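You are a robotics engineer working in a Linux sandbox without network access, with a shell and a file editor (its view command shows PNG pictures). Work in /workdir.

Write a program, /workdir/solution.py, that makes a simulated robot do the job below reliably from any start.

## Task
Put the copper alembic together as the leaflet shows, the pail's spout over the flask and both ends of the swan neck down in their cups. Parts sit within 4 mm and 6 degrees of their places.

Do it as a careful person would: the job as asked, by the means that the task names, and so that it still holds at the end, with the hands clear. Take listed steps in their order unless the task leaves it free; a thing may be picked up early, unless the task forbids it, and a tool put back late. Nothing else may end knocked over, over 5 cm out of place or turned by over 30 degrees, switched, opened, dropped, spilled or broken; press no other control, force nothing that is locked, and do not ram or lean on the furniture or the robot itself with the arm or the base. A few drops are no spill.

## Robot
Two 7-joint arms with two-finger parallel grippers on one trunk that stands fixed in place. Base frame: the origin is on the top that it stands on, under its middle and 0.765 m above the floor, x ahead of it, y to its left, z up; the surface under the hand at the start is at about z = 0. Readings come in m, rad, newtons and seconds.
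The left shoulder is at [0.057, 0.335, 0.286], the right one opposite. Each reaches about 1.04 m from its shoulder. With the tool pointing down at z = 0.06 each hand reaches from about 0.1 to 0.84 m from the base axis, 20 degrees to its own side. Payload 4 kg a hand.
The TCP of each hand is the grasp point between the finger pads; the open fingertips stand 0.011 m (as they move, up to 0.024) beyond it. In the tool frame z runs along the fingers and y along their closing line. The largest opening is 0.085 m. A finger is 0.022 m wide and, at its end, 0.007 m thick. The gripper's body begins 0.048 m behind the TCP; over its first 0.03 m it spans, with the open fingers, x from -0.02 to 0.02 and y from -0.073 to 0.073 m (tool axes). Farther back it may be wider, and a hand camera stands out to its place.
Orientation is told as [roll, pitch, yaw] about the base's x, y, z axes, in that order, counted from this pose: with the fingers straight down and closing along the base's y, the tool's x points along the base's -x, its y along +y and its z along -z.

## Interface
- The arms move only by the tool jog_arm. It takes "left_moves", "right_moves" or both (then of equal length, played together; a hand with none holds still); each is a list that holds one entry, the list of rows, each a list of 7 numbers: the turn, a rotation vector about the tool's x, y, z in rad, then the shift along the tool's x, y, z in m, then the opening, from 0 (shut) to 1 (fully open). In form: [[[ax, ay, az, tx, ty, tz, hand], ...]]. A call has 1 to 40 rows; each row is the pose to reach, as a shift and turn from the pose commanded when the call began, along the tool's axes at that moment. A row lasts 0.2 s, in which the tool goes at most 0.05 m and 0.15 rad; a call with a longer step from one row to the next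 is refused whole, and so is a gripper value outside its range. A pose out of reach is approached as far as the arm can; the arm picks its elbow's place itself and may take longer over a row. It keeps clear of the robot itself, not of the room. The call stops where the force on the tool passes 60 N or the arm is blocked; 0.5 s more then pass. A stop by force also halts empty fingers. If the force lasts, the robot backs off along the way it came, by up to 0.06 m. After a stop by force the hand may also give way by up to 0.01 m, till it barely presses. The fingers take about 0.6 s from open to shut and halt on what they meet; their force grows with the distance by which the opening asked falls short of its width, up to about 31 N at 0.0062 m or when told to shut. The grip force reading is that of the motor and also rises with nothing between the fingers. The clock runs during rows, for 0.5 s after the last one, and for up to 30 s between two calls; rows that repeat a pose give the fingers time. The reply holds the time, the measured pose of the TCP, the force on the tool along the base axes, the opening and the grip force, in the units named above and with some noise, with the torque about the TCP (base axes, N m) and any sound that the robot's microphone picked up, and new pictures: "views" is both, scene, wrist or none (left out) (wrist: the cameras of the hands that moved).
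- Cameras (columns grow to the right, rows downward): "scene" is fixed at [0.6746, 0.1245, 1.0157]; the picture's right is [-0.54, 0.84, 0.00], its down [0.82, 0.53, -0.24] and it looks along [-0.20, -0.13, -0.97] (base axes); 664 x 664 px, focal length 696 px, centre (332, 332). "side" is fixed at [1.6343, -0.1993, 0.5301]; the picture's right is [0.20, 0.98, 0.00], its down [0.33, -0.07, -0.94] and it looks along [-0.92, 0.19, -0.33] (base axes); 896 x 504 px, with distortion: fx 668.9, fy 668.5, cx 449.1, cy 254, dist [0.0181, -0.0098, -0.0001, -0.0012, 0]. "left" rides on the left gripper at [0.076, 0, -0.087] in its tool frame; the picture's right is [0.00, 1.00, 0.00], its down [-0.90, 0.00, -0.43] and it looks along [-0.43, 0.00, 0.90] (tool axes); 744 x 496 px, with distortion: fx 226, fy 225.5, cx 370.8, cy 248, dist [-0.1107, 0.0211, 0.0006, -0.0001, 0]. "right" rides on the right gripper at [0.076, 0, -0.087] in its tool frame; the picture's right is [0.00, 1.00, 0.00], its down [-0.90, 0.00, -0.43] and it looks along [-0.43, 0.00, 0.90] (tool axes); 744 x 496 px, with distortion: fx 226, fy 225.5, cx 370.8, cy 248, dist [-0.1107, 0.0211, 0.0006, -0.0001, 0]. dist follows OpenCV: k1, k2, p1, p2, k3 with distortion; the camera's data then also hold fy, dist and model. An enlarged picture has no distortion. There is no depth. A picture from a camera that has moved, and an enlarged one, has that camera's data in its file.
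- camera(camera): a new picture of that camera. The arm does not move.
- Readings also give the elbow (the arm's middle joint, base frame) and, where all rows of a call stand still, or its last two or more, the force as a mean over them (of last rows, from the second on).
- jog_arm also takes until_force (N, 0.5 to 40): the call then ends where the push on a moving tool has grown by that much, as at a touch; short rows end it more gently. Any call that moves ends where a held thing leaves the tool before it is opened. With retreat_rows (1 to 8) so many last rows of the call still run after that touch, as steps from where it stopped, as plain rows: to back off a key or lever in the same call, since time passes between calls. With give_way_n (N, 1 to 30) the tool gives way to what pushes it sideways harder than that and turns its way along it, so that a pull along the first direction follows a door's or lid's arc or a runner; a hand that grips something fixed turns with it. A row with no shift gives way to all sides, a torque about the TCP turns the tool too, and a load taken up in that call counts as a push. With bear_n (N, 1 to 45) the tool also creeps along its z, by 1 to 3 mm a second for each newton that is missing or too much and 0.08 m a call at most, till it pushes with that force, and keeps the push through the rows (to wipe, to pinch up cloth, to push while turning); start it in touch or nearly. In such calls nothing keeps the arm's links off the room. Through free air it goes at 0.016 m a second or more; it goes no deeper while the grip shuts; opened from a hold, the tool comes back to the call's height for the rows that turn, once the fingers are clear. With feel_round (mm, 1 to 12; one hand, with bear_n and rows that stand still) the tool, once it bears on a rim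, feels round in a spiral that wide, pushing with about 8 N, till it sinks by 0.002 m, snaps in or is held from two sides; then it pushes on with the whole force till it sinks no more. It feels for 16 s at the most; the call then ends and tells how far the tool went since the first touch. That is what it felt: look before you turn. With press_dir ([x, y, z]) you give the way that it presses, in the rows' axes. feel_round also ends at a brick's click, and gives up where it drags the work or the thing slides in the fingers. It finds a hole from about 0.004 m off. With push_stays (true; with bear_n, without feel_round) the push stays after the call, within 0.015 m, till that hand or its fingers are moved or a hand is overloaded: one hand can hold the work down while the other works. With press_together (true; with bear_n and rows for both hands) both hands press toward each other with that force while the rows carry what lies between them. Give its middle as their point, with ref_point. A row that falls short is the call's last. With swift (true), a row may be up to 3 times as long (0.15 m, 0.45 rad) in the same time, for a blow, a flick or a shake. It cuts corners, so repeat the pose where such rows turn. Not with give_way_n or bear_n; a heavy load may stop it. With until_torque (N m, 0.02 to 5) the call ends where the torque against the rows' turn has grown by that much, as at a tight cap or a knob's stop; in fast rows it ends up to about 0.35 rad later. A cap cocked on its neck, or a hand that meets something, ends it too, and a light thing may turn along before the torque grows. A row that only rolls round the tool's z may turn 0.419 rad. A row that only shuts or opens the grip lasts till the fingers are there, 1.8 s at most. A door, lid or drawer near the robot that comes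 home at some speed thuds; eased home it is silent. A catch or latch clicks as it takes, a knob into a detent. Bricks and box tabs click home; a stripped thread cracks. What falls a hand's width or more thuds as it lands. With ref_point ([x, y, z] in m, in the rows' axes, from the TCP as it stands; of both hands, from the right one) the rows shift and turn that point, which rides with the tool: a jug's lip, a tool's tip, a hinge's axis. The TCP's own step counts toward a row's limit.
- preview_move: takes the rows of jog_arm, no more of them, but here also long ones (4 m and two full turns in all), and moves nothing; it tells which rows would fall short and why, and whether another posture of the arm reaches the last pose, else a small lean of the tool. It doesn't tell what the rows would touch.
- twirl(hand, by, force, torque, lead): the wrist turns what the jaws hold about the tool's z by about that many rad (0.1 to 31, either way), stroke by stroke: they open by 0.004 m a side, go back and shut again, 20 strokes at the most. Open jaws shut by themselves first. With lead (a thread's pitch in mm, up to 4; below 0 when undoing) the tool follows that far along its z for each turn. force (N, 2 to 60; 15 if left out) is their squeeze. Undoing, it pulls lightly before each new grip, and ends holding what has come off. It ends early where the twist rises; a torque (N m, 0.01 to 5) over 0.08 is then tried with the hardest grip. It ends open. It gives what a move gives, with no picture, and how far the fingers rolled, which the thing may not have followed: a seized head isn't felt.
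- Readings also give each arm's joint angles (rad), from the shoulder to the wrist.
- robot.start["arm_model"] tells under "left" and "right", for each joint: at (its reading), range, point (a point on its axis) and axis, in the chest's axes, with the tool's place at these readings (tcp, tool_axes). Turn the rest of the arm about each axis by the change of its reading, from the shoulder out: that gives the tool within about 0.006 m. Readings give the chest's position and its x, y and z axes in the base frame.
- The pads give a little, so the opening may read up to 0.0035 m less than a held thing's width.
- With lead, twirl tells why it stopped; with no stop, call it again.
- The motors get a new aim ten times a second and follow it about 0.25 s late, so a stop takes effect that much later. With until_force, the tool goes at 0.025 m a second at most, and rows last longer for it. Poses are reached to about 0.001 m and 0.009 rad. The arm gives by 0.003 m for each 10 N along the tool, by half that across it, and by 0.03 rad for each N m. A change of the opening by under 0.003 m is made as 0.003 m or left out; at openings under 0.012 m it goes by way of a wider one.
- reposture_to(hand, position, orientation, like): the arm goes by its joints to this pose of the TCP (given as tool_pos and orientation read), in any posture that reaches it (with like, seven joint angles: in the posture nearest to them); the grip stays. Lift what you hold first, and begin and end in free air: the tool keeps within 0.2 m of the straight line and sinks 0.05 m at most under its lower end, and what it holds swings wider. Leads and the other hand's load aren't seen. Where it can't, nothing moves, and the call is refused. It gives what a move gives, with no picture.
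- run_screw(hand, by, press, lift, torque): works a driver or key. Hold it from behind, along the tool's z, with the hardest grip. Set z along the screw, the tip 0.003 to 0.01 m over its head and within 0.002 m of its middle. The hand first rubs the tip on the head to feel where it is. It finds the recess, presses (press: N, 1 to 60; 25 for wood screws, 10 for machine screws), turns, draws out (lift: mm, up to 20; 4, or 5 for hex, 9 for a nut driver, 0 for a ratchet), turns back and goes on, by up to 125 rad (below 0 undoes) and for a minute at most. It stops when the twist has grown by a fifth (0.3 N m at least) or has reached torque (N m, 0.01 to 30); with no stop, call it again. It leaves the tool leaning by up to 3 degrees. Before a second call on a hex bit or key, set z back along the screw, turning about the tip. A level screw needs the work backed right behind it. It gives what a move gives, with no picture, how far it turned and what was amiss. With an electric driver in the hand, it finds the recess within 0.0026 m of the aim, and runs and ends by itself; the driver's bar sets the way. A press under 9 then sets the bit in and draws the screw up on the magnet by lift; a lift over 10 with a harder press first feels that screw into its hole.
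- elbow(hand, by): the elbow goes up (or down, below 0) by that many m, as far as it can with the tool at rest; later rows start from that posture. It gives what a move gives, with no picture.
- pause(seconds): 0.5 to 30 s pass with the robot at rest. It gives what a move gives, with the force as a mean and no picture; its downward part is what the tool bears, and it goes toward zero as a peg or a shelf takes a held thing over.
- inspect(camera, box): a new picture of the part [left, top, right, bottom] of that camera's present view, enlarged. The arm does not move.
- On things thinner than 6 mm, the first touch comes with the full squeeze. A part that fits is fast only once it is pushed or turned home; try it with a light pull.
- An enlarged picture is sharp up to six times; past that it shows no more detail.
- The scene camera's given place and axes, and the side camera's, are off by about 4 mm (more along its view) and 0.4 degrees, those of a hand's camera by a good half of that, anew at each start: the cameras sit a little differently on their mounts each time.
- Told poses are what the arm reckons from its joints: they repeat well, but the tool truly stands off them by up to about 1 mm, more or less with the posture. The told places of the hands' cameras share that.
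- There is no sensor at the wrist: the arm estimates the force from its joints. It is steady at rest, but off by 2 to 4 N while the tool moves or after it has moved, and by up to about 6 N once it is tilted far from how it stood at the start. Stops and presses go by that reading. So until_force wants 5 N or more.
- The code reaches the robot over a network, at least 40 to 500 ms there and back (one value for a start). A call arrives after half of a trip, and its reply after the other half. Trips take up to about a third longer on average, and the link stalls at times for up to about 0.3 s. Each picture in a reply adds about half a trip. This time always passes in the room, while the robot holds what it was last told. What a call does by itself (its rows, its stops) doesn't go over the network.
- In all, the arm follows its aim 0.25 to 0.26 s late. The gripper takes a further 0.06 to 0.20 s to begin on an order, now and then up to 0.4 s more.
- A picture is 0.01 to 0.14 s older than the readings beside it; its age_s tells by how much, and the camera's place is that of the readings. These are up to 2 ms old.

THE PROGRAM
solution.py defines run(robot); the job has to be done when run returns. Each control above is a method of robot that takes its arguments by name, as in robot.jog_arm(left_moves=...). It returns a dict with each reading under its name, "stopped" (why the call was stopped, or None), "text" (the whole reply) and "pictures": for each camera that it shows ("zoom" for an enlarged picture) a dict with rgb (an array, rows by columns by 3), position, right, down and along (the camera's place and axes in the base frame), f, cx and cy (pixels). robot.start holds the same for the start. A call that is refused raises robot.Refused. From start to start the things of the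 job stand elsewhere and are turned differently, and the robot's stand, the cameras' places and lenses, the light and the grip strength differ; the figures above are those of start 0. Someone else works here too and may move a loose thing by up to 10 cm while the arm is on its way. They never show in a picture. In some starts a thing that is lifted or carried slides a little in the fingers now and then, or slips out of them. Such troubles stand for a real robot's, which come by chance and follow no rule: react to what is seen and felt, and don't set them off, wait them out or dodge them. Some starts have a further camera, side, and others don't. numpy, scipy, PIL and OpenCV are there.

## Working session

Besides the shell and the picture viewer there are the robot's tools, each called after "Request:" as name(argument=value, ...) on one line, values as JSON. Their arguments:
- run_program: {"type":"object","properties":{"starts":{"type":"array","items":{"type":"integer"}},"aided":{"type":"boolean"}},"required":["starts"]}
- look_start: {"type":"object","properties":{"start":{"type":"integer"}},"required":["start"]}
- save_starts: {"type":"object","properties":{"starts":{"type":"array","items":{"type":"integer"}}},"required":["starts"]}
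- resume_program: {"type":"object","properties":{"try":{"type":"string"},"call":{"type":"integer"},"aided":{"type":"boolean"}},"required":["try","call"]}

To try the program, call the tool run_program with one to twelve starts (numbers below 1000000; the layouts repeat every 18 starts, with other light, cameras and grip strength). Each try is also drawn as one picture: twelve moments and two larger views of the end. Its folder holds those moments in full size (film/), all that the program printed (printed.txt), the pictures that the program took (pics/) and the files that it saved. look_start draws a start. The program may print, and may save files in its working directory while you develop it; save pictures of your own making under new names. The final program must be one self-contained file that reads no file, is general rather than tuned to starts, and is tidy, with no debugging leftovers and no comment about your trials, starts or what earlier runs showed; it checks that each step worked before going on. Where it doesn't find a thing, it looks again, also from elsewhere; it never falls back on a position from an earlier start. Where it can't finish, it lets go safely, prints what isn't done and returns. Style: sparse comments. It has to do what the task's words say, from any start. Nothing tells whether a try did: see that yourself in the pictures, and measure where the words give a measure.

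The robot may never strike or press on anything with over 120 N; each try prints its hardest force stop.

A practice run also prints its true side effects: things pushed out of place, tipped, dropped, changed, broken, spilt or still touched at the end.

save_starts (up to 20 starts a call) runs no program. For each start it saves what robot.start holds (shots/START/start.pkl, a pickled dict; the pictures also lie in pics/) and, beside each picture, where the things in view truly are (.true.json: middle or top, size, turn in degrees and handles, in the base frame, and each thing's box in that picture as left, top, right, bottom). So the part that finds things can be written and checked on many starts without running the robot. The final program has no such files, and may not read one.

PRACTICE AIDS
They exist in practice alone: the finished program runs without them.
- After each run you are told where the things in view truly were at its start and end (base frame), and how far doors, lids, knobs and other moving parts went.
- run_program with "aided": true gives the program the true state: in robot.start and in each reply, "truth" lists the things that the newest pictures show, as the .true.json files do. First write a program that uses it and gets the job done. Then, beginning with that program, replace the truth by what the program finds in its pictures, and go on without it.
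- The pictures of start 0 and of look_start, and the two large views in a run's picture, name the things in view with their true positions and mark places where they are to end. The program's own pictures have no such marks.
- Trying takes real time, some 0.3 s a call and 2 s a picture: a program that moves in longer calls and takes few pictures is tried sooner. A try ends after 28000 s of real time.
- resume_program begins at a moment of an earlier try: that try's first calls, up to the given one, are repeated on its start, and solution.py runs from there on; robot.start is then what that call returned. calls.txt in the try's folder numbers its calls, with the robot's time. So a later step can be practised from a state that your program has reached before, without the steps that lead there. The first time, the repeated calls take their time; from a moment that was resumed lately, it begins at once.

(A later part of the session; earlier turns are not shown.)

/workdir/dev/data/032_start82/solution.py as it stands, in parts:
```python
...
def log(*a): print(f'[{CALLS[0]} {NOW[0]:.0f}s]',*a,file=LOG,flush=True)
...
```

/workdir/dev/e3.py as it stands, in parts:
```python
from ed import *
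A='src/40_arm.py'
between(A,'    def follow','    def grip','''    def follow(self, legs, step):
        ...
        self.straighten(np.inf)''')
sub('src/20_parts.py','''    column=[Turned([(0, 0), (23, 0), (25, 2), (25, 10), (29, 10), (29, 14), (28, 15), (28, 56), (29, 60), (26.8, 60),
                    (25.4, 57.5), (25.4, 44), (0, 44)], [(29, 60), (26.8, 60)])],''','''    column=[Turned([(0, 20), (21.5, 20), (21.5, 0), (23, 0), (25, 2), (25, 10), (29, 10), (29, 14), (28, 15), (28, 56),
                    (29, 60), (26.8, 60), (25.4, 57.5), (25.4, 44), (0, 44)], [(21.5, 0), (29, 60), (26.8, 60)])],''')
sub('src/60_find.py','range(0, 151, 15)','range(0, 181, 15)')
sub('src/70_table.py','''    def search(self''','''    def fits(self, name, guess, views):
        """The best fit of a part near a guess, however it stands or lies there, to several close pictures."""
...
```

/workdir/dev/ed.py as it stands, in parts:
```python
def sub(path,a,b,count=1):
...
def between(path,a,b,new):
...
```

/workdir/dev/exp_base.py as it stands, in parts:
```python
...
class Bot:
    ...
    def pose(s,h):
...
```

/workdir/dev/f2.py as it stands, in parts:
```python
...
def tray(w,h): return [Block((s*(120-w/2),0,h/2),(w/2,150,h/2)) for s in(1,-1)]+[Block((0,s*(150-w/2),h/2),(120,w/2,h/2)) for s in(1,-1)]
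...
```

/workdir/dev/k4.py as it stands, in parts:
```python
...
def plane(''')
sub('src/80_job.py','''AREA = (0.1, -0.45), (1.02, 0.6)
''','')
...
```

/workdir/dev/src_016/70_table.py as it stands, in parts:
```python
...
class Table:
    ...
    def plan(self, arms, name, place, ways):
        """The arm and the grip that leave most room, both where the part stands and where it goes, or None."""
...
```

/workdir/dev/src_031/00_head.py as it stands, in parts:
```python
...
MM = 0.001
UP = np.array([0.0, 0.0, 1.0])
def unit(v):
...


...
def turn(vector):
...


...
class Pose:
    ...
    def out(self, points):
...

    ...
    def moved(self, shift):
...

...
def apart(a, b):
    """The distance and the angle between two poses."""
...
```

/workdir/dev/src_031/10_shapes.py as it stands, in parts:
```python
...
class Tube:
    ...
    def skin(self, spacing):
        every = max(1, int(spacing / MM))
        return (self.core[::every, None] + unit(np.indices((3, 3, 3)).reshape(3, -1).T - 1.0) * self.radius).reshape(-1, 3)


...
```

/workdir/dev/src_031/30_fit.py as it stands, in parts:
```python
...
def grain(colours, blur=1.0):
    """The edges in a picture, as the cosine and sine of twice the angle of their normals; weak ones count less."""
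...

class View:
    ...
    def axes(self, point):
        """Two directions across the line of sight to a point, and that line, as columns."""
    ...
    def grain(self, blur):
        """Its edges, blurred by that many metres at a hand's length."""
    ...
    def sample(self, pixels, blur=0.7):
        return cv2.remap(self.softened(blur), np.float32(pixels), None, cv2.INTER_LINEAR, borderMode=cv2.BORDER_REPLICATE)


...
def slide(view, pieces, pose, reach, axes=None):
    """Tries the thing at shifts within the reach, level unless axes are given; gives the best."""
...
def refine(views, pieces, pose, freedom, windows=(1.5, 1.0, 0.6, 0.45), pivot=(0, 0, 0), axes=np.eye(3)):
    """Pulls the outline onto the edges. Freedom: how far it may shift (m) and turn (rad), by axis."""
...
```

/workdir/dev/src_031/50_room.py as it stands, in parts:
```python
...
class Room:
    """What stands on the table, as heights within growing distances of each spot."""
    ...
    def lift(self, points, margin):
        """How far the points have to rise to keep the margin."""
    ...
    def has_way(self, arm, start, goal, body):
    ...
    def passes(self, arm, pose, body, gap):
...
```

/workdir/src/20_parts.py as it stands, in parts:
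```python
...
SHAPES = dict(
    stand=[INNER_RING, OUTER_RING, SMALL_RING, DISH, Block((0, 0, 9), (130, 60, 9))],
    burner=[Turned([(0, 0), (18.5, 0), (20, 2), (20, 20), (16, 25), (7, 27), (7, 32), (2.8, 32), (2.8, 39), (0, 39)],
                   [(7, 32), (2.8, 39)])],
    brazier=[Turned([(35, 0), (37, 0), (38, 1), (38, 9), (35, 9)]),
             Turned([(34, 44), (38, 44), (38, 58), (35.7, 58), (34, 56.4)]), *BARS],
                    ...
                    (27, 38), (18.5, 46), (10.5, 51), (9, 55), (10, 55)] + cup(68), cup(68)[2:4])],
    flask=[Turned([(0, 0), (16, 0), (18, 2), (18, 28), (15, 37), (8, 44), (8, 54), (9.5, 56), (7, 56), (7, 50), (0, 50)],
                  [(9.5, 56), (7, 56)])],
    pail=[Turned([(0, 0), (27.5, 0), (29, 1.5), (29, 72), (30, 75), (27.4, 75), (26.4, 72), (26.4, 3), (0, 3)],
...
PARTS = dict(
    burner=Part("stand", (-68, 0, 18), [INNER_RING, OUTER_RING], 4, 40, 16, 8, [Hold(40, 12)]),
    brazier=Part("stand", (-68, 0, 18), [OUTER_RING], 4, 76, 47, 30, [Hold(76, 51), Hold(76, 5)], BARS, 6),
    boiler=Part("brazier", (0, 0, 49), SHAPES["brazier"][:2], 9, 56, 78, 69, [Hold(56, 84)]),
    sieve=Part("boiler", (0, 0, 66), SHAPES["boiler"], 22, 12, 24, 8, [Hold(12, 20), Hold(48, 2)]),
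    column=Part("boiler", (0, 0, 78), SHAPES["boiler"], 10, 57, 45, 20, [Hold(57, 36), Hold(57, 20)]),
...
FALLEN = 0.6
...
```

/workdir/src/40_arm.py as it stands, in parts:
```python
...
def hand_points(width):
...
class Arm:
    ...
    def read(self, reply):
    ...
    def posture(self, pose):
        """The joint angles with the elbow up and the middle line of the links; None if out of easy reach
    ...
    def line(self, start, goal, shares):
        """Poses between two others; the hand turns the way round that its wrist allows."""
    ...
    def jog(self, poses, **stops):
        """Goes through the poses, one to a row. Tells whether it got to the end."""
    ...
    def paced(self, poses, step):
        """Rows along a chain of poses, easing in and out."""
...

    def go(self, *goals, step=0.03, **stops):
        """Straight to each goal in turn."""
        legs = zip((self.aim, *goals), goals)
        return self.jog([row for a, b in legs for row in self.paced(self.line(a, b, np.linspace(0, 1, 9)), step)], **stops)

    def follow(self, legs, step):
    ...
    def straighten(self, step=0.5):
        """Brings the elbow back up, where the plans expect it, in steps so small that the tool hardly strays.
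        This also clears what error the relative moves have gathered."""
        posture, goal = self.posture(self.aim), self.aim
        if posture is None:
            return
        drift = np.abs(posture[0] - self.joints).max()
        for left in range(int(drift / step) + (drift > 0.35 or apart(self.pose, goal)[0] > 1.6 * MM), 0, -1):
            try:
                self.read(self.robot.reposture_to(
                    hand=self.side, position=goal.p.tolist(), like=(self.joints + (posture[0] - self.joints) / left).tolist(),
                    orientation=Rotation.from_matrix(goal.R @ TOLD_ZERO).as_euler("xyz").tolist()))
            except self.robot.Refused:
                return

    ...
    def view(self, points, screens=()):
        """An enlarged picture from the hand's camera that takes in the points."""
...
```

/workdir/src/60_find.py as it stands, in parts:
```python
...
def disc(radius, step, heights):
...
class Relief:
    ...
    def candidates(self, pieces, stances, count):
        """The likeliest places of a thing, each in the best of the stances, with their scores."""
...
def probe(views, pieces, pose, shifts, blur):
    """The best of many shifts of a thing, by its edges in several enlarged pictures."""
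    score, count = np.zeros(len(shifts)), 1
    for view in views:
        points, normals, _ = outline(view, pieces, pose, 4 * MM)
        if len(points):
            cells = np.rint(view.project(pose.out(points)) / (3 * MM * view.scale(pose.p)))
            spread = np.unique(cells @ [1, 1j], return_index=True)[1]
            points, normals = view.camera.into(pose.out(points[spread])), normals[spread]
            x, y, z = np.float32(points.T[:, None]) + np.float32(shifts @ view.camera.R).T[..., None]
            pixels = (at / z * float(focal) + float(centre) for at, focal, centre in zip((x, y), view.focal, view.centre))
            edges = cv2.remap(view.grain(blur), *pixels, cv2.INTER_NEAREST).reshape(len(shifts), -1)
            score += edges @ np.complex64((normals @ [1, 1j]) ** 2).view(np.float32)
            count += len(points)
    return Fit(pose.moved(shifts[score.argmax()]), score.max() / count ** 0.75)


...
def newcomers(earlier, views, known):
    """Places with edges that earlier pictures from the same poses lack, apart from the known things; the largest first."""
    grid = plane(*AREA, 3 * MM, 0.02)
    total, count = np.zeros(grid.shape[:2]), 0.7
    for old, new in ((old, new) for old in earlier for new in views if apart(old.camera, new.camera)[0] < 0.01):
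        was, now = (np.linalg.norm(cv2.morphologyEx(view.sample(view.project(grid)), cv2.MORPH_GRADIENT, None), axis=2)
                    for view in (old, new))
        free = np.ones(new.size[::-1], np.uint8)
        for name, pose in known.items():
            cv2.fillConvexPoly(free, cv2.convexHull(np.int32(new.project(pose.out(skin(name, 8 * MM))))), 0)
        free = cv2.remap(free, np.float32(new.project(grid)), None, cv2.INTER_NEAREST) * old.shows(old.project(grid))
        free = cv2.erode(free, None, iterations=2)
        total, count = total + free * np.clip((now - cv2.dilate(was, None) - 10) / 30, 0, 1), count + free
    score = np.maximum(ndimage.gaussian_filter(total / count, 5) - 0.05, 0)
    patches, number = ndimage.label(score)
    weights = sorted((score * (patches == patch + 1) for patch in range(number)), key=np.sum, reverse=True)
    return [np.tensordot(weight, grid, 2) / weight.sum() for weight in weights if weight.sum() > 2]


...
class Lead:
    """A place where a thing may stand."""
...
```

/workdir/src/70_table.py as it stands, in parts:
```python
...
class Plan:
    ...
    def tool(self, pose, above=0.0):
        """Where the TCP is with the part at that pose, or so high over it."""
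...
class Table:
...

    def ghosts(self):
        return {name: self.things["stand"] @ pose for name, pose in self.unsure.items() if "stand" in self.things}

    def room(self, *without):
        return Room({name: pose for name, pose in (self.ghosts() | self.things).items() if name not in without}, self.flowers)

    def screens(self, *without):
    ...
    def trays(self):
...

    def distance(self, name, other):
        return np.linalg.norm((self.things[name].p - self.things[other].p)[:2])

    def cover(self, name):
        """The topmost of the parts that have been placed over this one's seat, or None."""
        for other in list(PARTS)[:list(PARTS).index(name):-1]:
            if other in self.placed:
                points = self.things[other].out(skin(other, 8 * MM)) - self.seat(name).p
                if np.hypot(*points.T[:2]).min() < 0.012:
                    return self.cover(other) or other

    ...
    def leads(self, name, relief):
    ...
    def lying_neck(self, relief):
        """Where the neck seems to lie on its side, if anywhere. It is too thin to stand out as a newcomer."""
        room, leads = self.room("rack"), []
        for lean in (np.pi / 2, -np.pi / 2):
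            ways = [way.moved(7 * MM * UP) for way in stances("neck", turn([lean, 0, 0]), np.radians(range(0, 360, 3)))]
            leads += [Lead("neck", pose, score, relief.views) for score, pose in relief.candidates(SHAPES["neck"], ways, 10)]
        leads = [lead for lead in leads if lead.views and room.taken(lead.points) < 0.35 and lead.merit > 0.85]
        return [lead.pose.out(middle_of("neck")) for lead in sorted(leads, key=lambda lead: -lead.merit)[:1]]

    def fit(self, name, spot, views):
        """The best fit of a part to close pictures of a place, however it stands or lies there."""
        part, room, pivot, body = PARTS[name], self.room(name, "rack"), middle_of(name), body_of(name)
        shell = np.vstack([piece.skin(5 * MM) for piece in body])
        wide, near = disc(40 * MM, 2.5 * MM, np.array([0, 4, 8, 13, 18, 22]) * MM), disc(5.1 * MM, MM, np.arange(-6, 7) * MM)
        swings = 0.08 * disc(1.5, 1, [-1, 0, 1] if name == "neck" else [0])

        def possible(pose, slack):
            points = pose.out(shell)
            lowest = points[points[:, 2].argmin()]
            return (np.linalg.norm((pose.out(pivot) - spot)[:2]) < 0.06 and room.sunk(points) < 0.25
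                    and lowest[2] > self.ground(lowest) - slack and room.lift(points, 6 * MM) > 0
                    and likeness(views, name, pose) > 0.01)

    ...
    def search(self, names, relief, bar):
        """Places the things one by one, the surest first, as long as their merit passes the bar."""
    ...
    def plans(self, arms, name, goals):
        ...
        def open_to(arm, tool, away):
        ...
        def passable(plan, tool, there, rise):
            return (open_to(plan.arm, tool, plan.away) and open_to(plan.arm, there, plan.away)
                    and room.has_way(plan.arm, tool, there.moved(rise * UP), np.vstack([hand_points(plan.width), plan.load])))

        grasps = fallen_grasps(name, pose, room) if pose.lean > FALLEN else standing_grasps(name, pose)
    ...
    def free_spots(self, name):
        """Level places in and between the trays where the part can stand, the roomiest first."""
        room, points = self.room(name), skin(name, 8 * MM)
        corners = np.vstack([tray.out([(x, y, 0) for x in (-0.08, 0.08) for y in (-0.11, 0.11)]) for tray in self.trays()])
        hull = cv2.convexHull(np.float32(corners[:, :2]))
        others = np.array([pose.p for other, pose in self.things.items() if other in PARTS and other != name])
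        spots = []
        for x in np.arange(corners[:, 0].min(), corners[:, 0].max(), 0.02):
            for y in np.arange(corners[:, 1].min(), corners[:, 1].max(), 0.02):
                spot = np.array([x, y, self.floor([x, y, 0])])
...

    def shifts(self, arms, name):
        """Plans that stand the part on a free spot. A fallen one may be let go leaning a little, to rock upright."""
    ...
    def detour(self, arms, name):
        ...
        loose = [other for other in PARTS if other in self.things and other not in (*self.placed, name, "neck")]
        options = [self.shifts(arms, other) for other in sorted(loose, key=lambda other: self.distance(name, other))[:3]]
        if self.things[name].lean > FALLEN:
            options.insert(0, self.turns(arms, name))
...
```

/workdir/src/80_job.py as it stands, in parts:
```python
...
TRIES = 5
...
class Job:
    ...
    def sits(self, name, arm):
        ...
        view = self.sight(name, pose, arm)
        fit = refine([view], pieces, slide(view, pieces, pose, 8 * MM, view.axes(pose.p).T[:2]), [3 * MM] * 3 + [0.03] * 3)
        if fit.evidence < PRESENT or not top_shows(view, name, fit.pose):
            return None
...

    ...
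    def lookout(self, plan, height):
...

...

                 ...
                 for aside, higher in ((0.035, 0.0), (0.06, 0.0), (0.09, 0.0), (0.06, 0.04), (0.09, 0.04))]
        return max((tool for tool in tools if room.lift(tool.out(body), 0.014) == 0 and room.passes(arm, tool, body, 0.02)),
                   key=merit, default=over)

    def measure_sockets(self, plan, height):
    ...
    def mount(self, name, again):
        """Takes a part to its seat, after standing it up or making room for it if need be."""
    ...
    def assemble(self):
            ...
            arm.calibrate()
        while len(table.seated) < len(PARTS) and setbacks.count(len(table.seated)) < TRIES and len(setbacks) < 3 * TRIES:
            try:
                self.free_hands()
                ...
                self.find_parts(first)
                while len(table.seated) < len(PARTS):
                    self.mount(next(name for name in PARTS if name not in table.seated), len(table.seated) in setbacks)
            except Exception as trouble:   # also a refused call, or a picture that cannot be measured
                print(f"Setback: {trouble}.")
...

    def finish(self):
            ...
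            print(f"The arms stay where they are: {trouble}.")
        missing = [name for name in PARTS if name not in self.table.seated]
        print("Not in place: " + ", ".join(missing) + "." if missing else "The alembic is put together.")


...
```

```bash
cd /workdir/dev && python - <<'E'
from ed import *
sub('src/10_shapes.py','''        every = max(1, int(spacing / MM))
        return (self.core[::every, None] + unit(np.indices((3, 3, 3)).reshape(3, -1).T - 1.0) * self.radius).reshape(-1, 3)
''','''        ball = unit(np.indices((3, 3, 3)).reshape(3, -1).T - 1.0) * self.radius
        return (self.core[::max(1, int(spacing / MM)), None] + ball).reshape(-1, 3)
''')
sub('src/20_parts.py','''(9.5, 56), (7, 56), (7, 50), (0, 50)],
                  [(9.5, 56), (7, 56)])],''','''(9.5, 56), (7, 56), (7, 50),
                   (0, 50)], [(9.5, 56), (7, 56)])],''')
sub('src/30_fit.py','cv2.INTER_LINEAR, borderMode','cv2.INTER_LINEAR,\n                         borderMode')
sub('src/40_arm.py','''        legs = zip((self.aim, *goals), goals)
        return self.jog([row for a, b in legs for row in self.paced(self.line(a, b, np.linspace(0, 1, 9)), step)], **stops)
''','''        return self.jog(self.paced(self.line(self.aim, goal, np.linspace(0, 1, 9)), step), **stops)
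''')
sub('src/40_arm.py','''    def go(self, *goals, step=0.03, **stops):
        """Straight to each goal in turn."""
''','''    def go(self, goal, step=0.03, **stops):
''')
sub('src/40_arm.py','''            try:
                self.read(self.robot.reposture_to(
                    hand=self.side, position=goal.p.tolist(), like=(self.joints + (posture[0] - self.joints) / left).tolist(),
''','''            joints = self.joints + (posture[0] - self.joints) / left
            try:
                self.read(self.robot.reposture_to(
                    hand=self.side, position=goal.p.tolist(), like=joints.tolist(),
''')
sub('src/60_find.py','''            pixels = (at / z * float(focal) + float(centre) for at, focal, centre in zip((x, y), view.focal, view.centre))
            edges = cv2.remap(view.grain(blur), *pixels, cv2.INTER_NEAREST).reshape(len(shifts), -1)
            score += edges @ np''','''            fx, fy, cx, cy = np.float32([*view.focal, *view.centre])
            edges = cv2.remap(view.grain(blur), x / z * fx + cx, y / z * fy + cy, cv2.INTER_NEAREST)
            score += edges.reshape(len(shifts), -1) @ np''')
sub('src/60_find.py','Places with edges that earlier pictures from the same poses lack, apart from the known things; the largest first.','Places away from the known things with edges that earlier pictures from there lack; the largest first.')
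sub('src/70_table.py','''        return Room({name: pose for name, pose in (self.ghosts() | self.things).items() if name not in without}, self.flowers)
''','''        things = self.ghosts() | self.things
        return Room({name: pose for name, pose in things.items() if name not in without}, self.flowers)
''')
sub('src/70_table.py','''            leads += [Lead("neck", pose, score, relief.views) for score, pose in relief.candidates(SHAPES["neck"], ways, 10)]
''','''            for score, pose in relief.candidates(SHAPES["neck"], ways, 10):
                leads.append(Lead("neck", pose, score, relief.views))
''')
sub('src/70_table.py','''        wide, near = disc(40 * MM, 2.5 * MM, np.array([0, 4, 8, 13, 18, 22]) * MM), disc(5.1 * MM, MM, np.arange(-6, 7) * MM)
''','''        wide, near = disc(40, 2.5, [0, 4, 8, 13, 18, 22]) * MM, disc(5.1, 1, range(-6, 7)) * MM
''')
sub('src/70_table.py','''            return (open_to(plan.arm, tool, plan.away) and open_to(plan.arm, there, plan.away)
                    and room.has_way(plan.arm, tool, there.moved(rise * UP), np.vstack([hand_points(plan.width), plan.load])))
''','''            body = np.vstack([hand_points(plan.width), plan.load])
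            return (open_to(plan.arm, tool, plan.away) and open_to(plan.arm, there, plan.away)
                    and room.has_way(plan.arm, tool, there.moved(rise * UP), body))
''')
sub('src/70_table.py','''        corners = np.vstack([tray.out([(x, y, 0) for x in (-0.08, 0.08) for y in (-0.11, 0.11)]) for tray in self.trays()])
''','''        inside = [(x, y, 0) for x in (-0.08, 0.08) for y in (-0.11, 0.11)]
        corners = np.vstack([tray.out(inside) for tray in self.trays()])
''')
sub('src/70_table.py','''        options = [self.shifts(arms, other) for other in sorted(loose, key=lambda other: self.distance(name, other))[:3]]
''','''        loose.sort(key=lambda other: apart(self.things[name], self.things[other])[0])
        options = [self.shifts(arms, other) for other in loose[:3]]
''')
between('src/70_table.py','    def distance(self','    def cover','')
sub('src/80_job.py','''        fit = refine([view], pieces, slide(view, pieces, pose, 8 * MM, view.axes(pose.p).T[:2]), [3 * MM] * 3 + [0.03] * 3)
''','''        pose = slide(view, pieces, pose, 8 * MM, view.axes(pose.p).T[:2])
        fit = refine([view], pieces, pose, [3 * MM] * 3 + [0.03] * 3)
''')
sub('src/80_job.py','''        return max((tool for tool in tools if room.lift(tool.out(body), 0.014) == 0 and room.passes(arm, tool, body, 0.02)),
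                   key=merit, default=over)
''','''        tools = [tool for tool in tools if room.lift(tool.out(body), 0.014) == 0 and room.passes(arm, tool, body, 0.02)]
        return max(tools, key=merit, default=over)
''')
sub('src/80_job.py','''        while len(table.seated) < len(PARTS) and setbacks.count(len(table.seated)) < TRIES and len(setbacks) < 3 * TRIES:
''','''        while table.remaining() and setbacks.count(len(table.seated)) < TRIES and len(setbacks) < 3 * TRIES:
''')
sub('src/80_job.py','''                while len(table.seated) < len(PARTS):
                    self.mount(next(name for name in PARTS if name not in table.seated), len(table.seated) in setbacks)
''','''                while table.remaining():
                    self.mount(table.remaining()[0], len(table.seated) in setbacks)
''')
sub('src/80_job.py','''        missing = [name for name in PARTS if name not in self.table.seated]
        print("Not in place: " + ", ".join(missing) + "." if missing else "The alembic is put together.")
''','''        missing = ", ".join(self.table.remaining())
        print(f"Not in place: {missing}." if missing else "The alembic is put together.")
''')
sub('src/70_table.py','''    def ghosts(self):''','''    def remaining(self):
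        return [name for name in PARTS if name not in self.seated]

    def ghosts(self):''')
E
cd ..; grep -n "\.go(.*,.*plan.tool\|\.distance(" src/*.py | grep -v "step=" | head -5; grep -n "\.go(" src/*.py | wc -l; awk 'length>120{print FILENAME":"FNR": "length}' src/*.py; ./build.sh tail
cat > dev/rep.py <<'E'
import sys,glob,re
for f in sorted(sum((glob.glob(f'/workdir/runs/{a}*/log.txt') for a in sys.argv[1:]),[])):
    L=open(f).read().split('\n'); low=[]
    for l in L:
        m=re.search(r'(see \w+ \w* ?: (\w+)|hand|sits \w+ \w+) e(\d\.\d\d)',l)
        if m and float(m.group(3))<0.8: low.append(f"{l[1:l.index(' ')]} {m.group(1)} {m.group(3)}")
    print('==',f[14:-8],low[:5])
    for l in L:
        if re.search('TROUBLE|EXC|REFUSED|MOVED|FALLEN|DETOUR|STUDY|sits \w+ (False|None)|MISS|jog short|guarded False',l): print('  ',re.sub(' +',' ',l)[:150])
E
```

```text
10
```

Request:
run_program(starts=[86,87,88,89,90,91,92,93,94,95], aided=true)

```text
start 86: the program ran to its end; ended at 599 s after 288 calls; force stops 0; side effects: none; picture: runs/033_start86/film.png
truly, at the start (base frame, m): alembic stand middle [0.472, -0.087, 0.049], turned 138.0 degrees; spirit burner middle [0.867, -0.15, 0.028], turned 134.0 degrees; onion helmet middle [0.643, -0.199, 0.042], turned 134.0 degrees; iron brazier ring middle [0.622, -0.043, 0.029], turned -67.0 degrees; lavender column middle [0.703, -0.286, 0.038], turned 134.0 degrees; copper boiler middle [0.786, -0.214, 0.052], turned 134.0 degrees; swan neck middle [0.3, 0.092, 0.075], turned 136.0 degrees; brass sieve middle [0.701, 0.046, 0.015], turned -105.0 degrees; cooling coil middle [0.375, 0.124, 0.061], turned -70.0 degrees; cooling pail middle [0.437, 0.24, 0.046], turned 111.0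 degrees; blue glass flask middle [0.294, 0.254, 0.036], turned 17.0 degrees; alembic leaflet middle [0.305, -0.239, 0.133], turned 128.0 degrees; alembic part tray middle [0.366, 0.203, 0.043], turned 136.0 degrees; flower bunch middle [0.606, -0.491, 0.254], turned 45.0 degrees; flower jug middle [0.633, -0.493, 0.101], turned -5.0 degrees
truly, at the end (base frame, m): alembic stand middle [0.472, -0.087, 0.049], turned 138.0 degrees; spirit burner middle [0.523, -0.132, 0.038], turned 107.0 degrees; onion helmet middle [0.523, -0.132, 0.229], turned 137.0 degrees; iron brazier ring middle [0.523, -0.132, 0.047], turned -103.0 degrees; lavender column middle [0.523, -0.132, 0.175], turned 122.0 degrees; copper boiler middle [0.523, -0.132, 0.111], turned 137.0 degrees; swan neck middle [0.48, -0.096, 0.251], turned 138.0 degrees; brass sieve middle [0.523, -0.132, 0.148], turned -102.0 degrees; cooling coil middle [0.438, -0.058, 0.147], turned 140.0 degrees; cooling pail middle [0.427, -0.047, 0.13], turned 138.0 degrees; blue glass flask middle [0.397, -0.018, 0.046], turned 95.0 degrees; alembic leaflet middle [0.305, -0.239, 0.133], turned 128.0 degrees; flower bunch middle [0.606, -0.491, 0.254], turned 45.0 degrees; alembic part tray middle [0.366, 0.203, 0.043], turned 136.0 degrees
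The alembic is put together.

start 87: the program ran to its end; ended at 645 s after 292 calls; force stops 0; side effects: none; picture: runs/033_start87/film.png
truly, at the start (base frame, m): alembic stand middle [0.482, -0.069, 0.049], turned 137.0 degrees; spirit burner middle [0.636, -0.057, 0.02], turned 82.0 degrees; onion helmet middle [0.643, -0.199, 0.042], turned 134.0 degrees; iron brazier ring middle [0.703, 0.018, 0.029], turned -150.0 degrees; lavender column middle [0.703, -0.286, 0.038], turned 134.0 degrees; copper boiler middle [0.786, -0.214, 0.052], turned 134.0 degrees; swan neck middle [0.31, 0.105, 0.075], turned 134.0 degrees; brass sieve middle [0.715, -0.129, 0.023], turned 134.0 degrees; cooling coil middle [0.395, 0.142, 0.061], turned -36.0 degrees; cooling pail middle [0.446, 0.278, 0.046], turned 143.0 degrees; blue glass flask middle [0.294, 0.264, 0.036], turned -99.0 degrees; alembic leaflet middle [0.31, -0.254, 0.133], turned 142.0 degrees; alembic part tray middle [0.379, 0.213, 0.043], turned 134.0 degrees; flower bunch middle [0.606, -0.491, 0.254], turned 45.0 degrees; flower jug middle [0.633, -0.493, 0.101], turned -5.0 degrees; alembic part tray middle [0.76, -0.183, 0.007], turned 134.0 degrees
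truly, at the end (base frame, m): alembic stand middle [0.482, -0.069, 0.049], turned 137.0 degrees; spirit burner middle [0.531, -0.116, 0.038], turned 83.0 degrees; onion helmet middle [0.531, -0.115, 0.229], turned 136.0 degrees; iron brazier ring middle [0.531, -0.116, 0.047], turned -164.0 degrees; lavender column middle [0.531, -0.115, 0.175], turned 121.0 degrees; copper boiler middle [0.531, -0.116, 0.111], turned 136.0 degrees; swan neck middle [0.49, -0.077, 0.251], turned 138.0 degrees; brass sieve middle [0.53, -0.115, 0.148], turned 136.0 degrees; cooling coil middle [0.449, -0.04, 0.147], turned 138.0 degrees; cooling pail middle [0.438, -0.029, 0.13], turned 137.0 degrees; blue glass flask middle [0.406, 0.0, 0.046], turned -4.0 degrees; alembic leaflet middle [0.31, -0.254, 0.133], turned 142.0 degrees; flower bunch middle [0.606, -0.491, 0.254], turned 45.0 degrees; alembic part tray middle [0.379, 0.214, 0.043], turned 134.0 degrees
The alembic is put together.

start 88: the program ran to its end; ended at 661 s after 293 calls; force stops 0; side effects: none; picture: runs/033_start88/film.png
truly, at the start (base frame, m): alembic stand middle [0.499, -0.049, 0.049], turned 134.0 degrees; spirit burner middle [0.733, 0.055, 0.02], turned -178.0 degrees; onion helmet middle [0.678, -0.163, 0.042], turned 134.0 degrees; iron brazier ring middle [0.88, -0.085, 0.037], turned -124.0 degrees; lavender column middle [0.754, -0.257, 0.038], turned 67.0 degrees; copper boiler middle [0.821, -0.179, 0.052], turned 134.0 degrees; swan neck middle [0.345, 0.141, 0.075], turned 134.0 degrees; brass sieve middle [0.656, -0.007, 0.015], turned -57.0 degrees; cooling coil middle [0.44, 0.185, 0.061], turned -137.0 degrees; cooling pail middle [0.429, 0.345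, 0.046], turned -107.0 degrees; blue glass flask middle [0.334, 0.264, 0.036], turned 110.0 degrees; alembic leaflet middle [0.359, -0.21, 0.133], turned 133.0 degrees; alembic part tray middle [0.414, 0.249, 0.043], turned 134.0 degrees; flower bunch middle [0.641, -0.456, 0.254], turned 45.0 degrees; flower jug middle [0.668, -0.458, 0.101], turned -5.0 degrees
truly, at the end (base frame, m): alembic stand middle [0.499, -0.049, 0.049], turned 134.0 degrees; spirit burner middle [0.546, -0.098, 0.038], turned -179.0 degrees; onion helmet middle [0.548, -0.098, 0.229], turned 132.0 degrees; iron brazier ring middle [0.547, -0.098, 0.047], turned -163.0 degrees; lavender column middle [0.548, -0.098, 0.175], turned 66.0 degrees; copper boiler middle [0.548, -0.098, 0.111], turned 146.0 degrees; swan neck middle [0.508, -0.059, 0.251], turned 135.0 degrees; brass sieve middle [0.548, -0.098, 0.148], turned -58.0 degrees; cooling coil middle [0.468, -0.018, 0.147], turned 140.0 degrees; cooling pail middle [0.457, -0.007, 0.13], turned 135.0 degrees; blue glass flask middle [0.428, 0.024, 0.046], turned 110.0 degrees; alembic leaflet middle [0.359, -0.21, 0.133], turned 133.0 degrees; alembic part tray middle [0.414, 0.249, 0.043], turned 134.0 degrees; flower bunch middle [0.641, -0.456, 0.254], turned 45.0 degrees
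The alembic is put together.

start 89: the program ran to its end; ended at 784 s after 348 calls; force stops 0; side effects: none; picture: runs/033_start89/film.png
truly, at the start (base frame, m): alembic stand middle [0.453, -0.036, 0.049], turned 132.0 degrees; spirit burner middle [0.832, -0.115, 0.028], turned 134.0 degrees; onion helmet middle [0.608, -0.163, 0.042], turned 134.0 degrees; iron brazier ring middle [0.716, -0.053, 0.037], turned -25.0 degrees; lavender column middle [0.668, -0.251, 0.038], turned 134.0 degrees; copper boiler middle [0.75, -0.179, 0.052], turned 134.0 degrees; swan neck middle [0.261, 0.128, 0.075], turned 134.0 degrees; brass sieve middle [0.7, 0.077, 0.015], turned 13.0 degrees; cooling coil middle [0.406, 0.226, 0.061], turned -40.0 degrees; cooling pail middle [0.316, 0.341, 0.046], turned 131.0 degrees; blue glass flask middle [0.444, 0.286, 0.036], turned -1.0 degrees; alembic leaflet middle [0.258, -0.225, 0.133], turned 139.0 degrees; alembic part tray middle [0.33, 0.237, 0.043], turned 134.0 degrees; flower bunch middle [0.57, -0.456, 0.254], turned 45.0 degrees
truly, at the end (base frame, m): alembic stand middle [0.453, -0.036, 0.049], turned 132.0 degrees; spirit burner middle [0.499, -0.086, 0.038], turned 116.0 degrees; onion helmet middle [0.501, -0.086, 0.229], turned 132.0 degrees; iron brazier ring middle [0.5, -0.086, 0.047], turned -48.0 degrees; lavender column middle [0.501, -0.086, 0.175], turned 131.0 degrees; copper boiler middle [0.5, -0.086, 0.111], turned 131.0 degrees; swan neck middle [0.464, -0.045, 0.251], turned 133.0 degrees; brass sieve middle [0.5, -0.086, 0.148], turned 11.0 degrees; cooling coil middle [0.425, -0.004, 0.147], turned 145.0 degrees; cooling pail middle [0.413, 0.008, 0.13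], turned 132.0 degrees; blue glass flask middle [0.385, 0.039, 0.046], turned 11.0 degrees; alembic leaflet middle [0.258, -0.225, 0.133], turned 139.0 degrees; flower bunch middle [0.57, -0.456, 0.254], turned 45.0 degrees; alembic part tray middle [0.33, 0.237, 0.043], turned 134.0 degrees
truly, parts that move: giftbox right front ear turns from 90 (shut) to 0 (open) degrees: 0 at the start, 0 to 0 on the way, 0 at the end; giftbox right back ear turns from 90 (shut) to 0 (open) degrees: 0 at the start, 0 to 0 on the way, 0 at the end; giftbox right inner wall turns from 90 (shut) to 0 (open) degrees: 0 at the start, 0 to 0 on the way, 0 at the end; giftbox right wall top turns from 90 (shut) to 0 (open) degrees: 0 at the start, 0 to 0 on the way, 0 at the end
Setback: the left arm did not arrive (stopped in row 9 (left hand): the held thing left the tool; the commanded pose is now the measured one).
The alembic is put together.

start 90: the program ran to its end; ended at 614 s after 302 calls; force stops 0; side effects: none; picture: runs/033_start90/film.png
truly, at the start (base frame, m): alembic stand middle [0.459, -0.029, 0.049], turned 134.0 degrees; spirit burner middle [0.832, -0.115, 0.028], turned 134.0 degrees; onion helmet middle [0.608, -0.163, 0.042], turned 134.0 degrees; iron brazier ring middle [0.607, 0.017, 0.029], turned -163.0 degrees; lavender column middle [0.668, -0.251, 0.038], turned 134.0 degrees; copper boiler middle [0.75, -0.179, 0.052], turned 134.0 degrees; swan neck middle [0.274, 0.141, 0.075], turned 134.0 degrees; brass sieve middle [0.702, 0.076, 0.015], turned -84.0 degrees; cooling coil middle [0.338, 0.187, 0.061], turned 111.0 degrees; cooling pail middle [0.418, 0.312, 0.046], turned 152.0 degrees; blue glass flask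 middle [0.292, 0.291, 0.036], turned -31.0 degrees; flower bunch middle [0.57, -0.456, 0.254], turned 45.0 degrees; alembic leaflet middle [0.279, -0.218, 0.133], turned 137.0 degrees; alembic part tray middle [0.344, 0.249, 0.043], turned 134.0 degrees; flower jug middle [0.598, -0.458, 0.101], turned -5.0 degrees; alembic part tray middle [0.725, -0.148, 0.007], turned 134.0 degrees
truly, at the end (base frame, m): alembic stand middle [0.459, -0.029, 0.049], turned 134.0 degrees; spirit burner middle [0.505, -0.078, 0.038], turned 163.0 degrees; onion helmet middle [0.506, -0.078, 0.229], turned 136.0 degrees; iron brazier ring middle [0.506, -0.078, 0.047], turned -167.0 degrees; lavender column middle [0.506, -0.078, 0.175], turned 103.0 degrees; copper boiler middle [0.506, -0.079, 0.111], turned 133.0 degrees; swan neck middle [0.468, -0.038, 0.251], turned 134.0 degrees; brass sieve middle [0.506, -0.079, 0.148], turned -115.0 degrees; cooling coil middle [0.43, 0.003, 0.147], turned 135.0 degrees; cooling pail middle [0.418, 0.014, 0.13], turned 133.0 degrees; blue glass flask middle [0.389, 0.044, 0.046], turned 58.0 degrees; alembic leaflet middle [0.279, -0.218, 0.133], turned 137.0 degrees; flower bunch middle [0.57, -0.456, 0.254], turned 45.0 degrees; alembic part tray middle [0.344, 0.249, 0.043], turned 134.0 degrees
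truly, parts that move: giftbox right inner wall turns from 90 (shut) to 0 (open) degrees: 0 at the start, 0 to 0 on the way, 0 at the end
The alembic is put together.

start 91: the program ran to its end; ended at 641 s after 305 calls; force stops 0; side effects: none; picture: runs/033_start91/film.png
truly, at the start (base frame, m): alembic stand middle [0.49, -0.068, 0.049], turned 139.0 degrees; spirit burner middle [0.867, -0.15, 0.028], turned 134.0 degrees; onion helmet middle [0.643, -0.199, 0.042], turned 134.0 degrees; iron brazier ring middle [0.787, -0.074, 0.037], turned 134.0 degrees; lavender column middle [0.72, -0.298, 0.038], turned 71.0 degrees; copper boiler middle [0.786, -0.214, 0.052], turned 134.0 degrees; swan neck middle [0.31, 0.105, 0.075], turned 134.0 degrees; brass sieve middle [0.686, -0.016, 0.015], turned 9.0 degrees; cooling coil middle [0.299, 0.223, 0.061], turned -85.0 degrees; cooling pail middle [0.449, 0.303, 0.046], turned -45.0 degrees; blue glass flask middle [0.465, 0.202, 0.036], turned -150.0 degrees; alembic part tray middle [0.379, 0.213, 0.043], turned 134.0 degrees; alembic leaflet middle [0.292, -0.255, 0.133], turned 117.0 degrees; flower bunch middle [0.606, -0.491, 0.254], turned 45.0 degrees; flower jug middle [0.633, -0.493, 0.101], turned -5.0 degrees; alembic part tray middle [0.76, -0.183, 0.007], turned 134.0 degrees
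truly, at the end (base frame, m): alembic stand middle [0.49, -0.068, 0.049], turned 139.0 degrees; spirit burner middle [0.542, -0.112, 0.038], turned 169.0 degrees; onion helmet middle [0.543, -0.112, 0.229], turned 138.0 degrees; iron brazier ring middle [0.543, -0.113, 0.047], turned 140.0 degrees; lavender column middle [0.543, -0.112, 0.175], turned 60.0 degrees; copper boiler middle [0.543, -0.113, 0.111], turned 139.0 degrees; swan neck middle [0.501, -0.076, 0.251], turned 140.0 degrees; brass sieve middle [0.542, -0.113, 0.148], turned -1.0 degrees; cooling coil middle [0.458, -0.04, 0.147], turned 146.0 degrees; cooling pail middle [0.446, -0.029, 0.13], turned 139.0 degrees; blue glass flask middle [0.415, -0.001, 0.046], turned -160.0 degrees; alembic leaflet middle [0.292, -0.255, 0.133], turned 117.0 degrees; flower bunch middle [0.606, -0.491, 0.254], turned 45.0 degrees; alembic part tray middle [0.379, 0.213, 0.043], turned 134.0 degrees
The alembic is put together.

start 92: the program ran to its end; ended at 1218 s after 489 calls; force stops 0; side effects: none; picture: runs/033_start92/film.png
truly, at the start (base frame, m): alembic stand middle [0.44, -0.042, 0.049], turned 135.0 degrees; spirit burner middle [0.749, -0.055, 0.028], turned -175.0 degrees; onion helmet middle [0.623, -0.156, 0.042], turned 133.0 degrees; iron brazier ring middle [0.707, 0.053, 0.029], turned -149.0 degrees; lavender column middle [0.682, -0.244, 0.038], turned 133.0 degrees; copper boiler middle [0.765, -0.174, 0.052], turned 133.0 degrees; swan neck middle [0.276, 0.139, 0.075], turned 134.0 degrees; brass sieve middle [0.591, -0.039, 0.015], turned 126.0 degrees; cooling coil middle [0.283, 0.308, 0.061], turned -32.0 degrees; cooling pail middle [0.454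, 0.257, 0.046], turned 147.0 degrees; blue glass flask middle [0.358, 0.218, 0.036], turned 154.0 degrees; alembic leaflet middle [0.271, -0.212, 0.133], turned 139.0 degrees; flower bunch middle [0.57, -0.456, 0.254], turned 45.0 degrees; alembic part tray middle [0.345, 0.247, 0.043], turned 134.0 degrees; flower jug middle [0.598, -0.458, 0.101], turned -5.0 degrees
truly, at the end (base frame, m): alembic stand middle [0.44, -0.042, 0.049], turned 135.0 degrees; spirit burner middle [0.487, -0.09, 0.038], turned -175.0 degrees; onion helmet middle [0.487, -0.089, 0.229], turned 134.0 degrees; iron brazier ring middle [0.487, -0.091, 0.047], turned -165.0 degrees; lavender column middle [0.487, -0.09, 0.175], turned 178.0 degrees; copper boiler middle [0.487, -0.09, 0.111], turned 136.0 degrees; swan neck middle [0.448, -0.05, 0.251], turned 136.0 degrees; brass sieve middle [0.487, -0.091, 0.148], turned 126.0 degrees; cooling coil middle [0.408, -0.011, 0.147], turned 137.0 degrees; cooling pail middle [0.397, 0.0, 0.13], turned 135.0 degrees; blue glass flask middle [0.368, 0.03, 0.046], turned 153.0 degrees; alembic leaflet middle [0.271, -0.212, 0.133], turned 139.0 degrees; flower bunch middle [0.57, -0.456, 0.254], turned 45.0 degrees; alembic part tray middle [0.345, 0.247, 0.043], turned 134.0 degrees
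Setback: the brazier is not where it was.
Setback: the right arm did not arrive (stopped in row 11 (right hand): the held thing left the tool; the commanded pose is now the measured one).
Setback: the left arm did not arrive (stopped in row 7 (left hand): the held thing left the tool; the commanded pose is now the measured one).
The alembic is put together.

start 93: the program ran to its end; ended at 1495 s after 566 calls; force stops 0; side effects: none; picture: runs/033_start93/film.png
truly, at the start (base frame, m): alembic stand middle [0.44, -0.04, 0.049], turned 135.0 degrees; spirit burner middle [0.839, -0.104, 0.028], turned 135.0 degrees; onion helmet middle [0.616, -0.159, 0.042], turned 135.0 degrees; iron brazier ring middle [0.7, 0.096, 0.029], turned -83.0 degrees; lavender column middle [0.679, -0.244, 0.038], turned 135.0 degrees; copper boiler middle [0.759, -0.17, 0.052], turned 135.0 degrees; swan neck middle [0.274, 0.141, 0.075], turned 134.0 degrees; brass sieve middle [0.627, 0.0, 0.015], turned 14.0 degrees; cooling coil middle [0.346, 0.141, 0.061], turned 45.0 degrees; cooling pail middle [0.394, 0.279, 0.046], turned -45.0 degrees; blue glass flask middle [0.31, 0.329, 0.036], turned 115.0 degrees; alembic leaflet middle [0.296, -0.17, 0.133], turned 134.0 degrees; alembic part tray middle [0.344, 0.249, 0.043], turned 134.0 degrees; flower bunch middle [0.57, -0.456, 0.254], turned 45.0 degrees; flower jug middle [0.598, -0.458, 0.101], turned -5.0 degrees; alembic part tray middle [0.733, -0.14, 0.007], turned 135.0 degrees
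truly, at the end (base frame, m): alembic stand middle [0.44, -0.04, 0.049], turned 135.0 degrees; spirit burner middle [0.488, -0.088, 0.038], turned 118.0 degrees; onion helmet middle [0.488, -0.087, 0.229], turned 114.0 degrees; iron brazier ring middle [0.488, -0.088, 0.047], turned -105.0 degrees; lavender column middle [0.488, -0.087, 0.175], turned 135.0 degrees; copper boiler middle [0.488, -0.087, 0.111], turned 137.0 degrees; swan neck middle [0.448, -0.048, 0.251], turned 136.0 degrees; brass sieve middle [0.488, -0.088, 0.148], turned 11.0 degrees; cooling coil middle [0.409, -0.009, 0.147], turned 135.0 degrees; cooling pail middle [0.398, 0.003, 0.13], turned 134.0 degrees; blue glass flask middle [0.368, 0.032, 0.046], turned -36.0 degrees; alembic leaflet middle [0.296, -0.17, 0.133], turned 134.0 degrees; flower bunch middle [0.57, -0.456, 0.254], turned 45.0 degrees; alembic part tray middle [0.344, 0.249, 0.043], turned 134.0 degrees
truly, parts that move: giftbox right front ear turns from 90 (shut) to 0 (open) degrees: 0 at the start, 0 to 0 on the way, 0 at the end; giftbox right outer wall turns from 90 (shut) to 0 (open) degrees: 0 at the start, 0 to 0 on the way, 0 at the end; giftbox right inner wall turns from 90 (shut) to 0 (open) degrees: 0 at the start, 0 to 0 on the way, 0 at the end; giftbox right wall top turns from 90 (shut) to 0 (open) degrees: 0 at the start, 0 to 0 on the way, 0 at the end
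Setback: the right arm did not arrive (stopped in row 10 (right hand): the held thing left the tool; the commanded pose is now the measured one).
Setback: the left arm did not arrive (stopped in row 11 (left hand): the held thing left the tool; the commanded pose is now the measured one).
The alembic is put together.

start 94: the program ran to its end; ended at 1265 s after 564 calls; force stops 0; side effects: none; picture: runs/033_start94/film.png
truly, at the start (base frame, m): alembic stand middle [0.526, -0.036, 0.049], turned 137.0 degrees; spirit burner middle [0.902, -0.115, 0.028], turned 134.0 degrees; onion helmet middle [0.678, -0.163, 0.042], turned 134.0 degrees; iron brazier ring middle [0.823, -0.039, 0.037], turned 134.0 degrees; lavender column middle [0.739, -0.251, 0.038], turned 134.0 degrees; copper boiler middle [0.821, -0.179, 0.052], turned 134.0 degrees; swan neck middle [0.349, 0.132, 0.075], turned 137.0 degrees; brass sieve middle [0.705, 0.037, 0.015], turned -88.0 degrees; cooling coil middle [0.378, 0.331, 0.061], turned -59.0 degrees; cooling pail middle [0.495, 0.212, 0.046], turned -141.0 degrees; blue glass flask middle [0.33, 0.246, 0.036], turned 29.0 degrees; flower bunch middle [0.641, -0.456, 0.254], turned 45.0 degrees; alembic part tray middle [0.413, 0.244, 0.043], turned 137.0 degrees; flower jug middle [0.668, -0.458, 0.101], turned -5.0 degrees; teapot lid middle [0.746, -0.796, 0.146], turned 45.0 degrees; teapot middle [0.751, -0.791, 0.074], turned 41.0 degrees
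truly, at the end (base frame, m): alembic stand middle [0.526, -0.036, 0.049], turned 137.0 degrees; spirit burner middle [0.575, -0.081, 0.038], turned 132.0 degrees; onion helmet middle [0.577, -0.081, 0.229], turned 136.0 degrees; iron brazier ring middle [0.576, -0.081, 0.047], turned 76.0 degrees; lavender column middle [0.577, -0.081, 0.175], turned 136.0 degrees; copper boiler middle [0.576, -0.081, 0.111], turned 165.0 degrees; swan neck middle [0.536, -0.044, 0.251], turned 138.0 degrees; brass sieve middle [0.576, -0.081, 0.148], turned -117.0 degrees; cooling coil middle [0.494, -0.006, 0.147], turned 139.0 degrees; cooling pail middle [0.482, 0.005, 0.13], turned 137.0 degrees; blue glass flask middle [0.451, 0.034, 0.046], turned 32.0 degrees; alembic leaflet middle [0.337, -0.22, 0.133], turned 130.0 degrees; alembic part tray middle [0.413, 0.244, 0.043], turned 137.0 degrees; flower bunch middle [0.641, -0.456, 0.254], turned 45.0 degrees
Setback: the right arm did not arrive (stopped in row 5 (right hand): the held thing left the tool; the commanded pose is now the measured one).
Setback: the right arm did not arrive (stopped in row 12 (right hand): the held thing left the tool; the commanded pose is now the measured one).
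Setback: the right arm did not arrive (stopped in row 5 (right hand): the held thing left the tool; the commanded pose is now the measured one).
The alembic is put together.

start 95: the program ran to its end; ended at 725 s after 308 calls; force stops 0; side effects: none; picture: runs/033_start95/film.png
truly, at the start (base frame, m): alembic stand middle [0.511, -0.04, 0.049], turned 135.0 degrees; spirit burner middle [0.711, 0.032, 0.02], turned 54.0 degrees; onion helmet middle [0.678, -0.163, 0.042], turned 134.0 degrees; iron brazier ring middle [0.823, -0.039, 0.037], turned 134.0 degrees; lavender column middle [0.759, -0.257, 0.038], turned 64.0 degrees; copper boiler middle [0.821, -0.179, 0.052], turned 134.0 degrees; swan neck middle [0.345, 0.141, 0.075], turned 134.0 degrees; brass sieve middle [0.767, 0.089, 0.015], turned 171.0 degrees; cooling coil middle [0.335, 0.228, 0.061], turned -149.0 degrees; cooling pail middle [0.459, 0.293, 0.046], turned -57.0 degrees; blue glass flask middle [0.364, 0.323, 0.036], turned -104.0 degrees; alembic leaflet middle [0.358, -0.21, 0.133], turned 127.0 degrees; flower bunch middle [0.641, -0.456, 0.254], turned 45.0 degrees; alembic part tray middle [0.414, 0.249, 0.043], turned 134.0 degrees; flower jug middle [0.668, -0.458, 0.101], turned -5.0 degrees; alembic part tray middle [0.795, -0.148, 0.007], turned 134.0 degrees
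truly, at the end (base frame, m): alembic stand middle [0.511, -0.04, 0.049], turned 135.0 degrees; spirit burner middle [0.558, -0.088, 0.038], turned 54.0 degrees; onion helmet middle [0.561, -0.086, 0.229], turned 134.0 degrees; iron brazier ring middle [0.559, -0.088, 0.047], turned -164.0 degrees; lavender column middle [0.56, -0.087, 0.175], turned 65.0 degrees; copper boiler middle [0.56, -0.087, 0.111], turned 149.0 degrees; swan neck middle [0.52, -0.048, 0.251], turned 136.0 degrees; brass sieve middle [0.56, -0.088, 0.148], turned 156.0 degrees; cooling coil middle [0.48, -0.009, 0.147], turned 137.0 degrees; cooling pail middle [0.468, 0.002, 0.13], turned 136.0 degrees; blue glass flask middle [0.439, 0.032, 0.046], turned -119.0 degrees; alembic leaflet middle [0.358, -0.21, 0.133], turned 127.0 degrees; alembic part tray middle [0.414, 0.249, 0.043], turned 134.0 degrees; flower bunch middle [0.641, -0.456, 0.254], turned 45.0 degrees
The alembic is put together.
```

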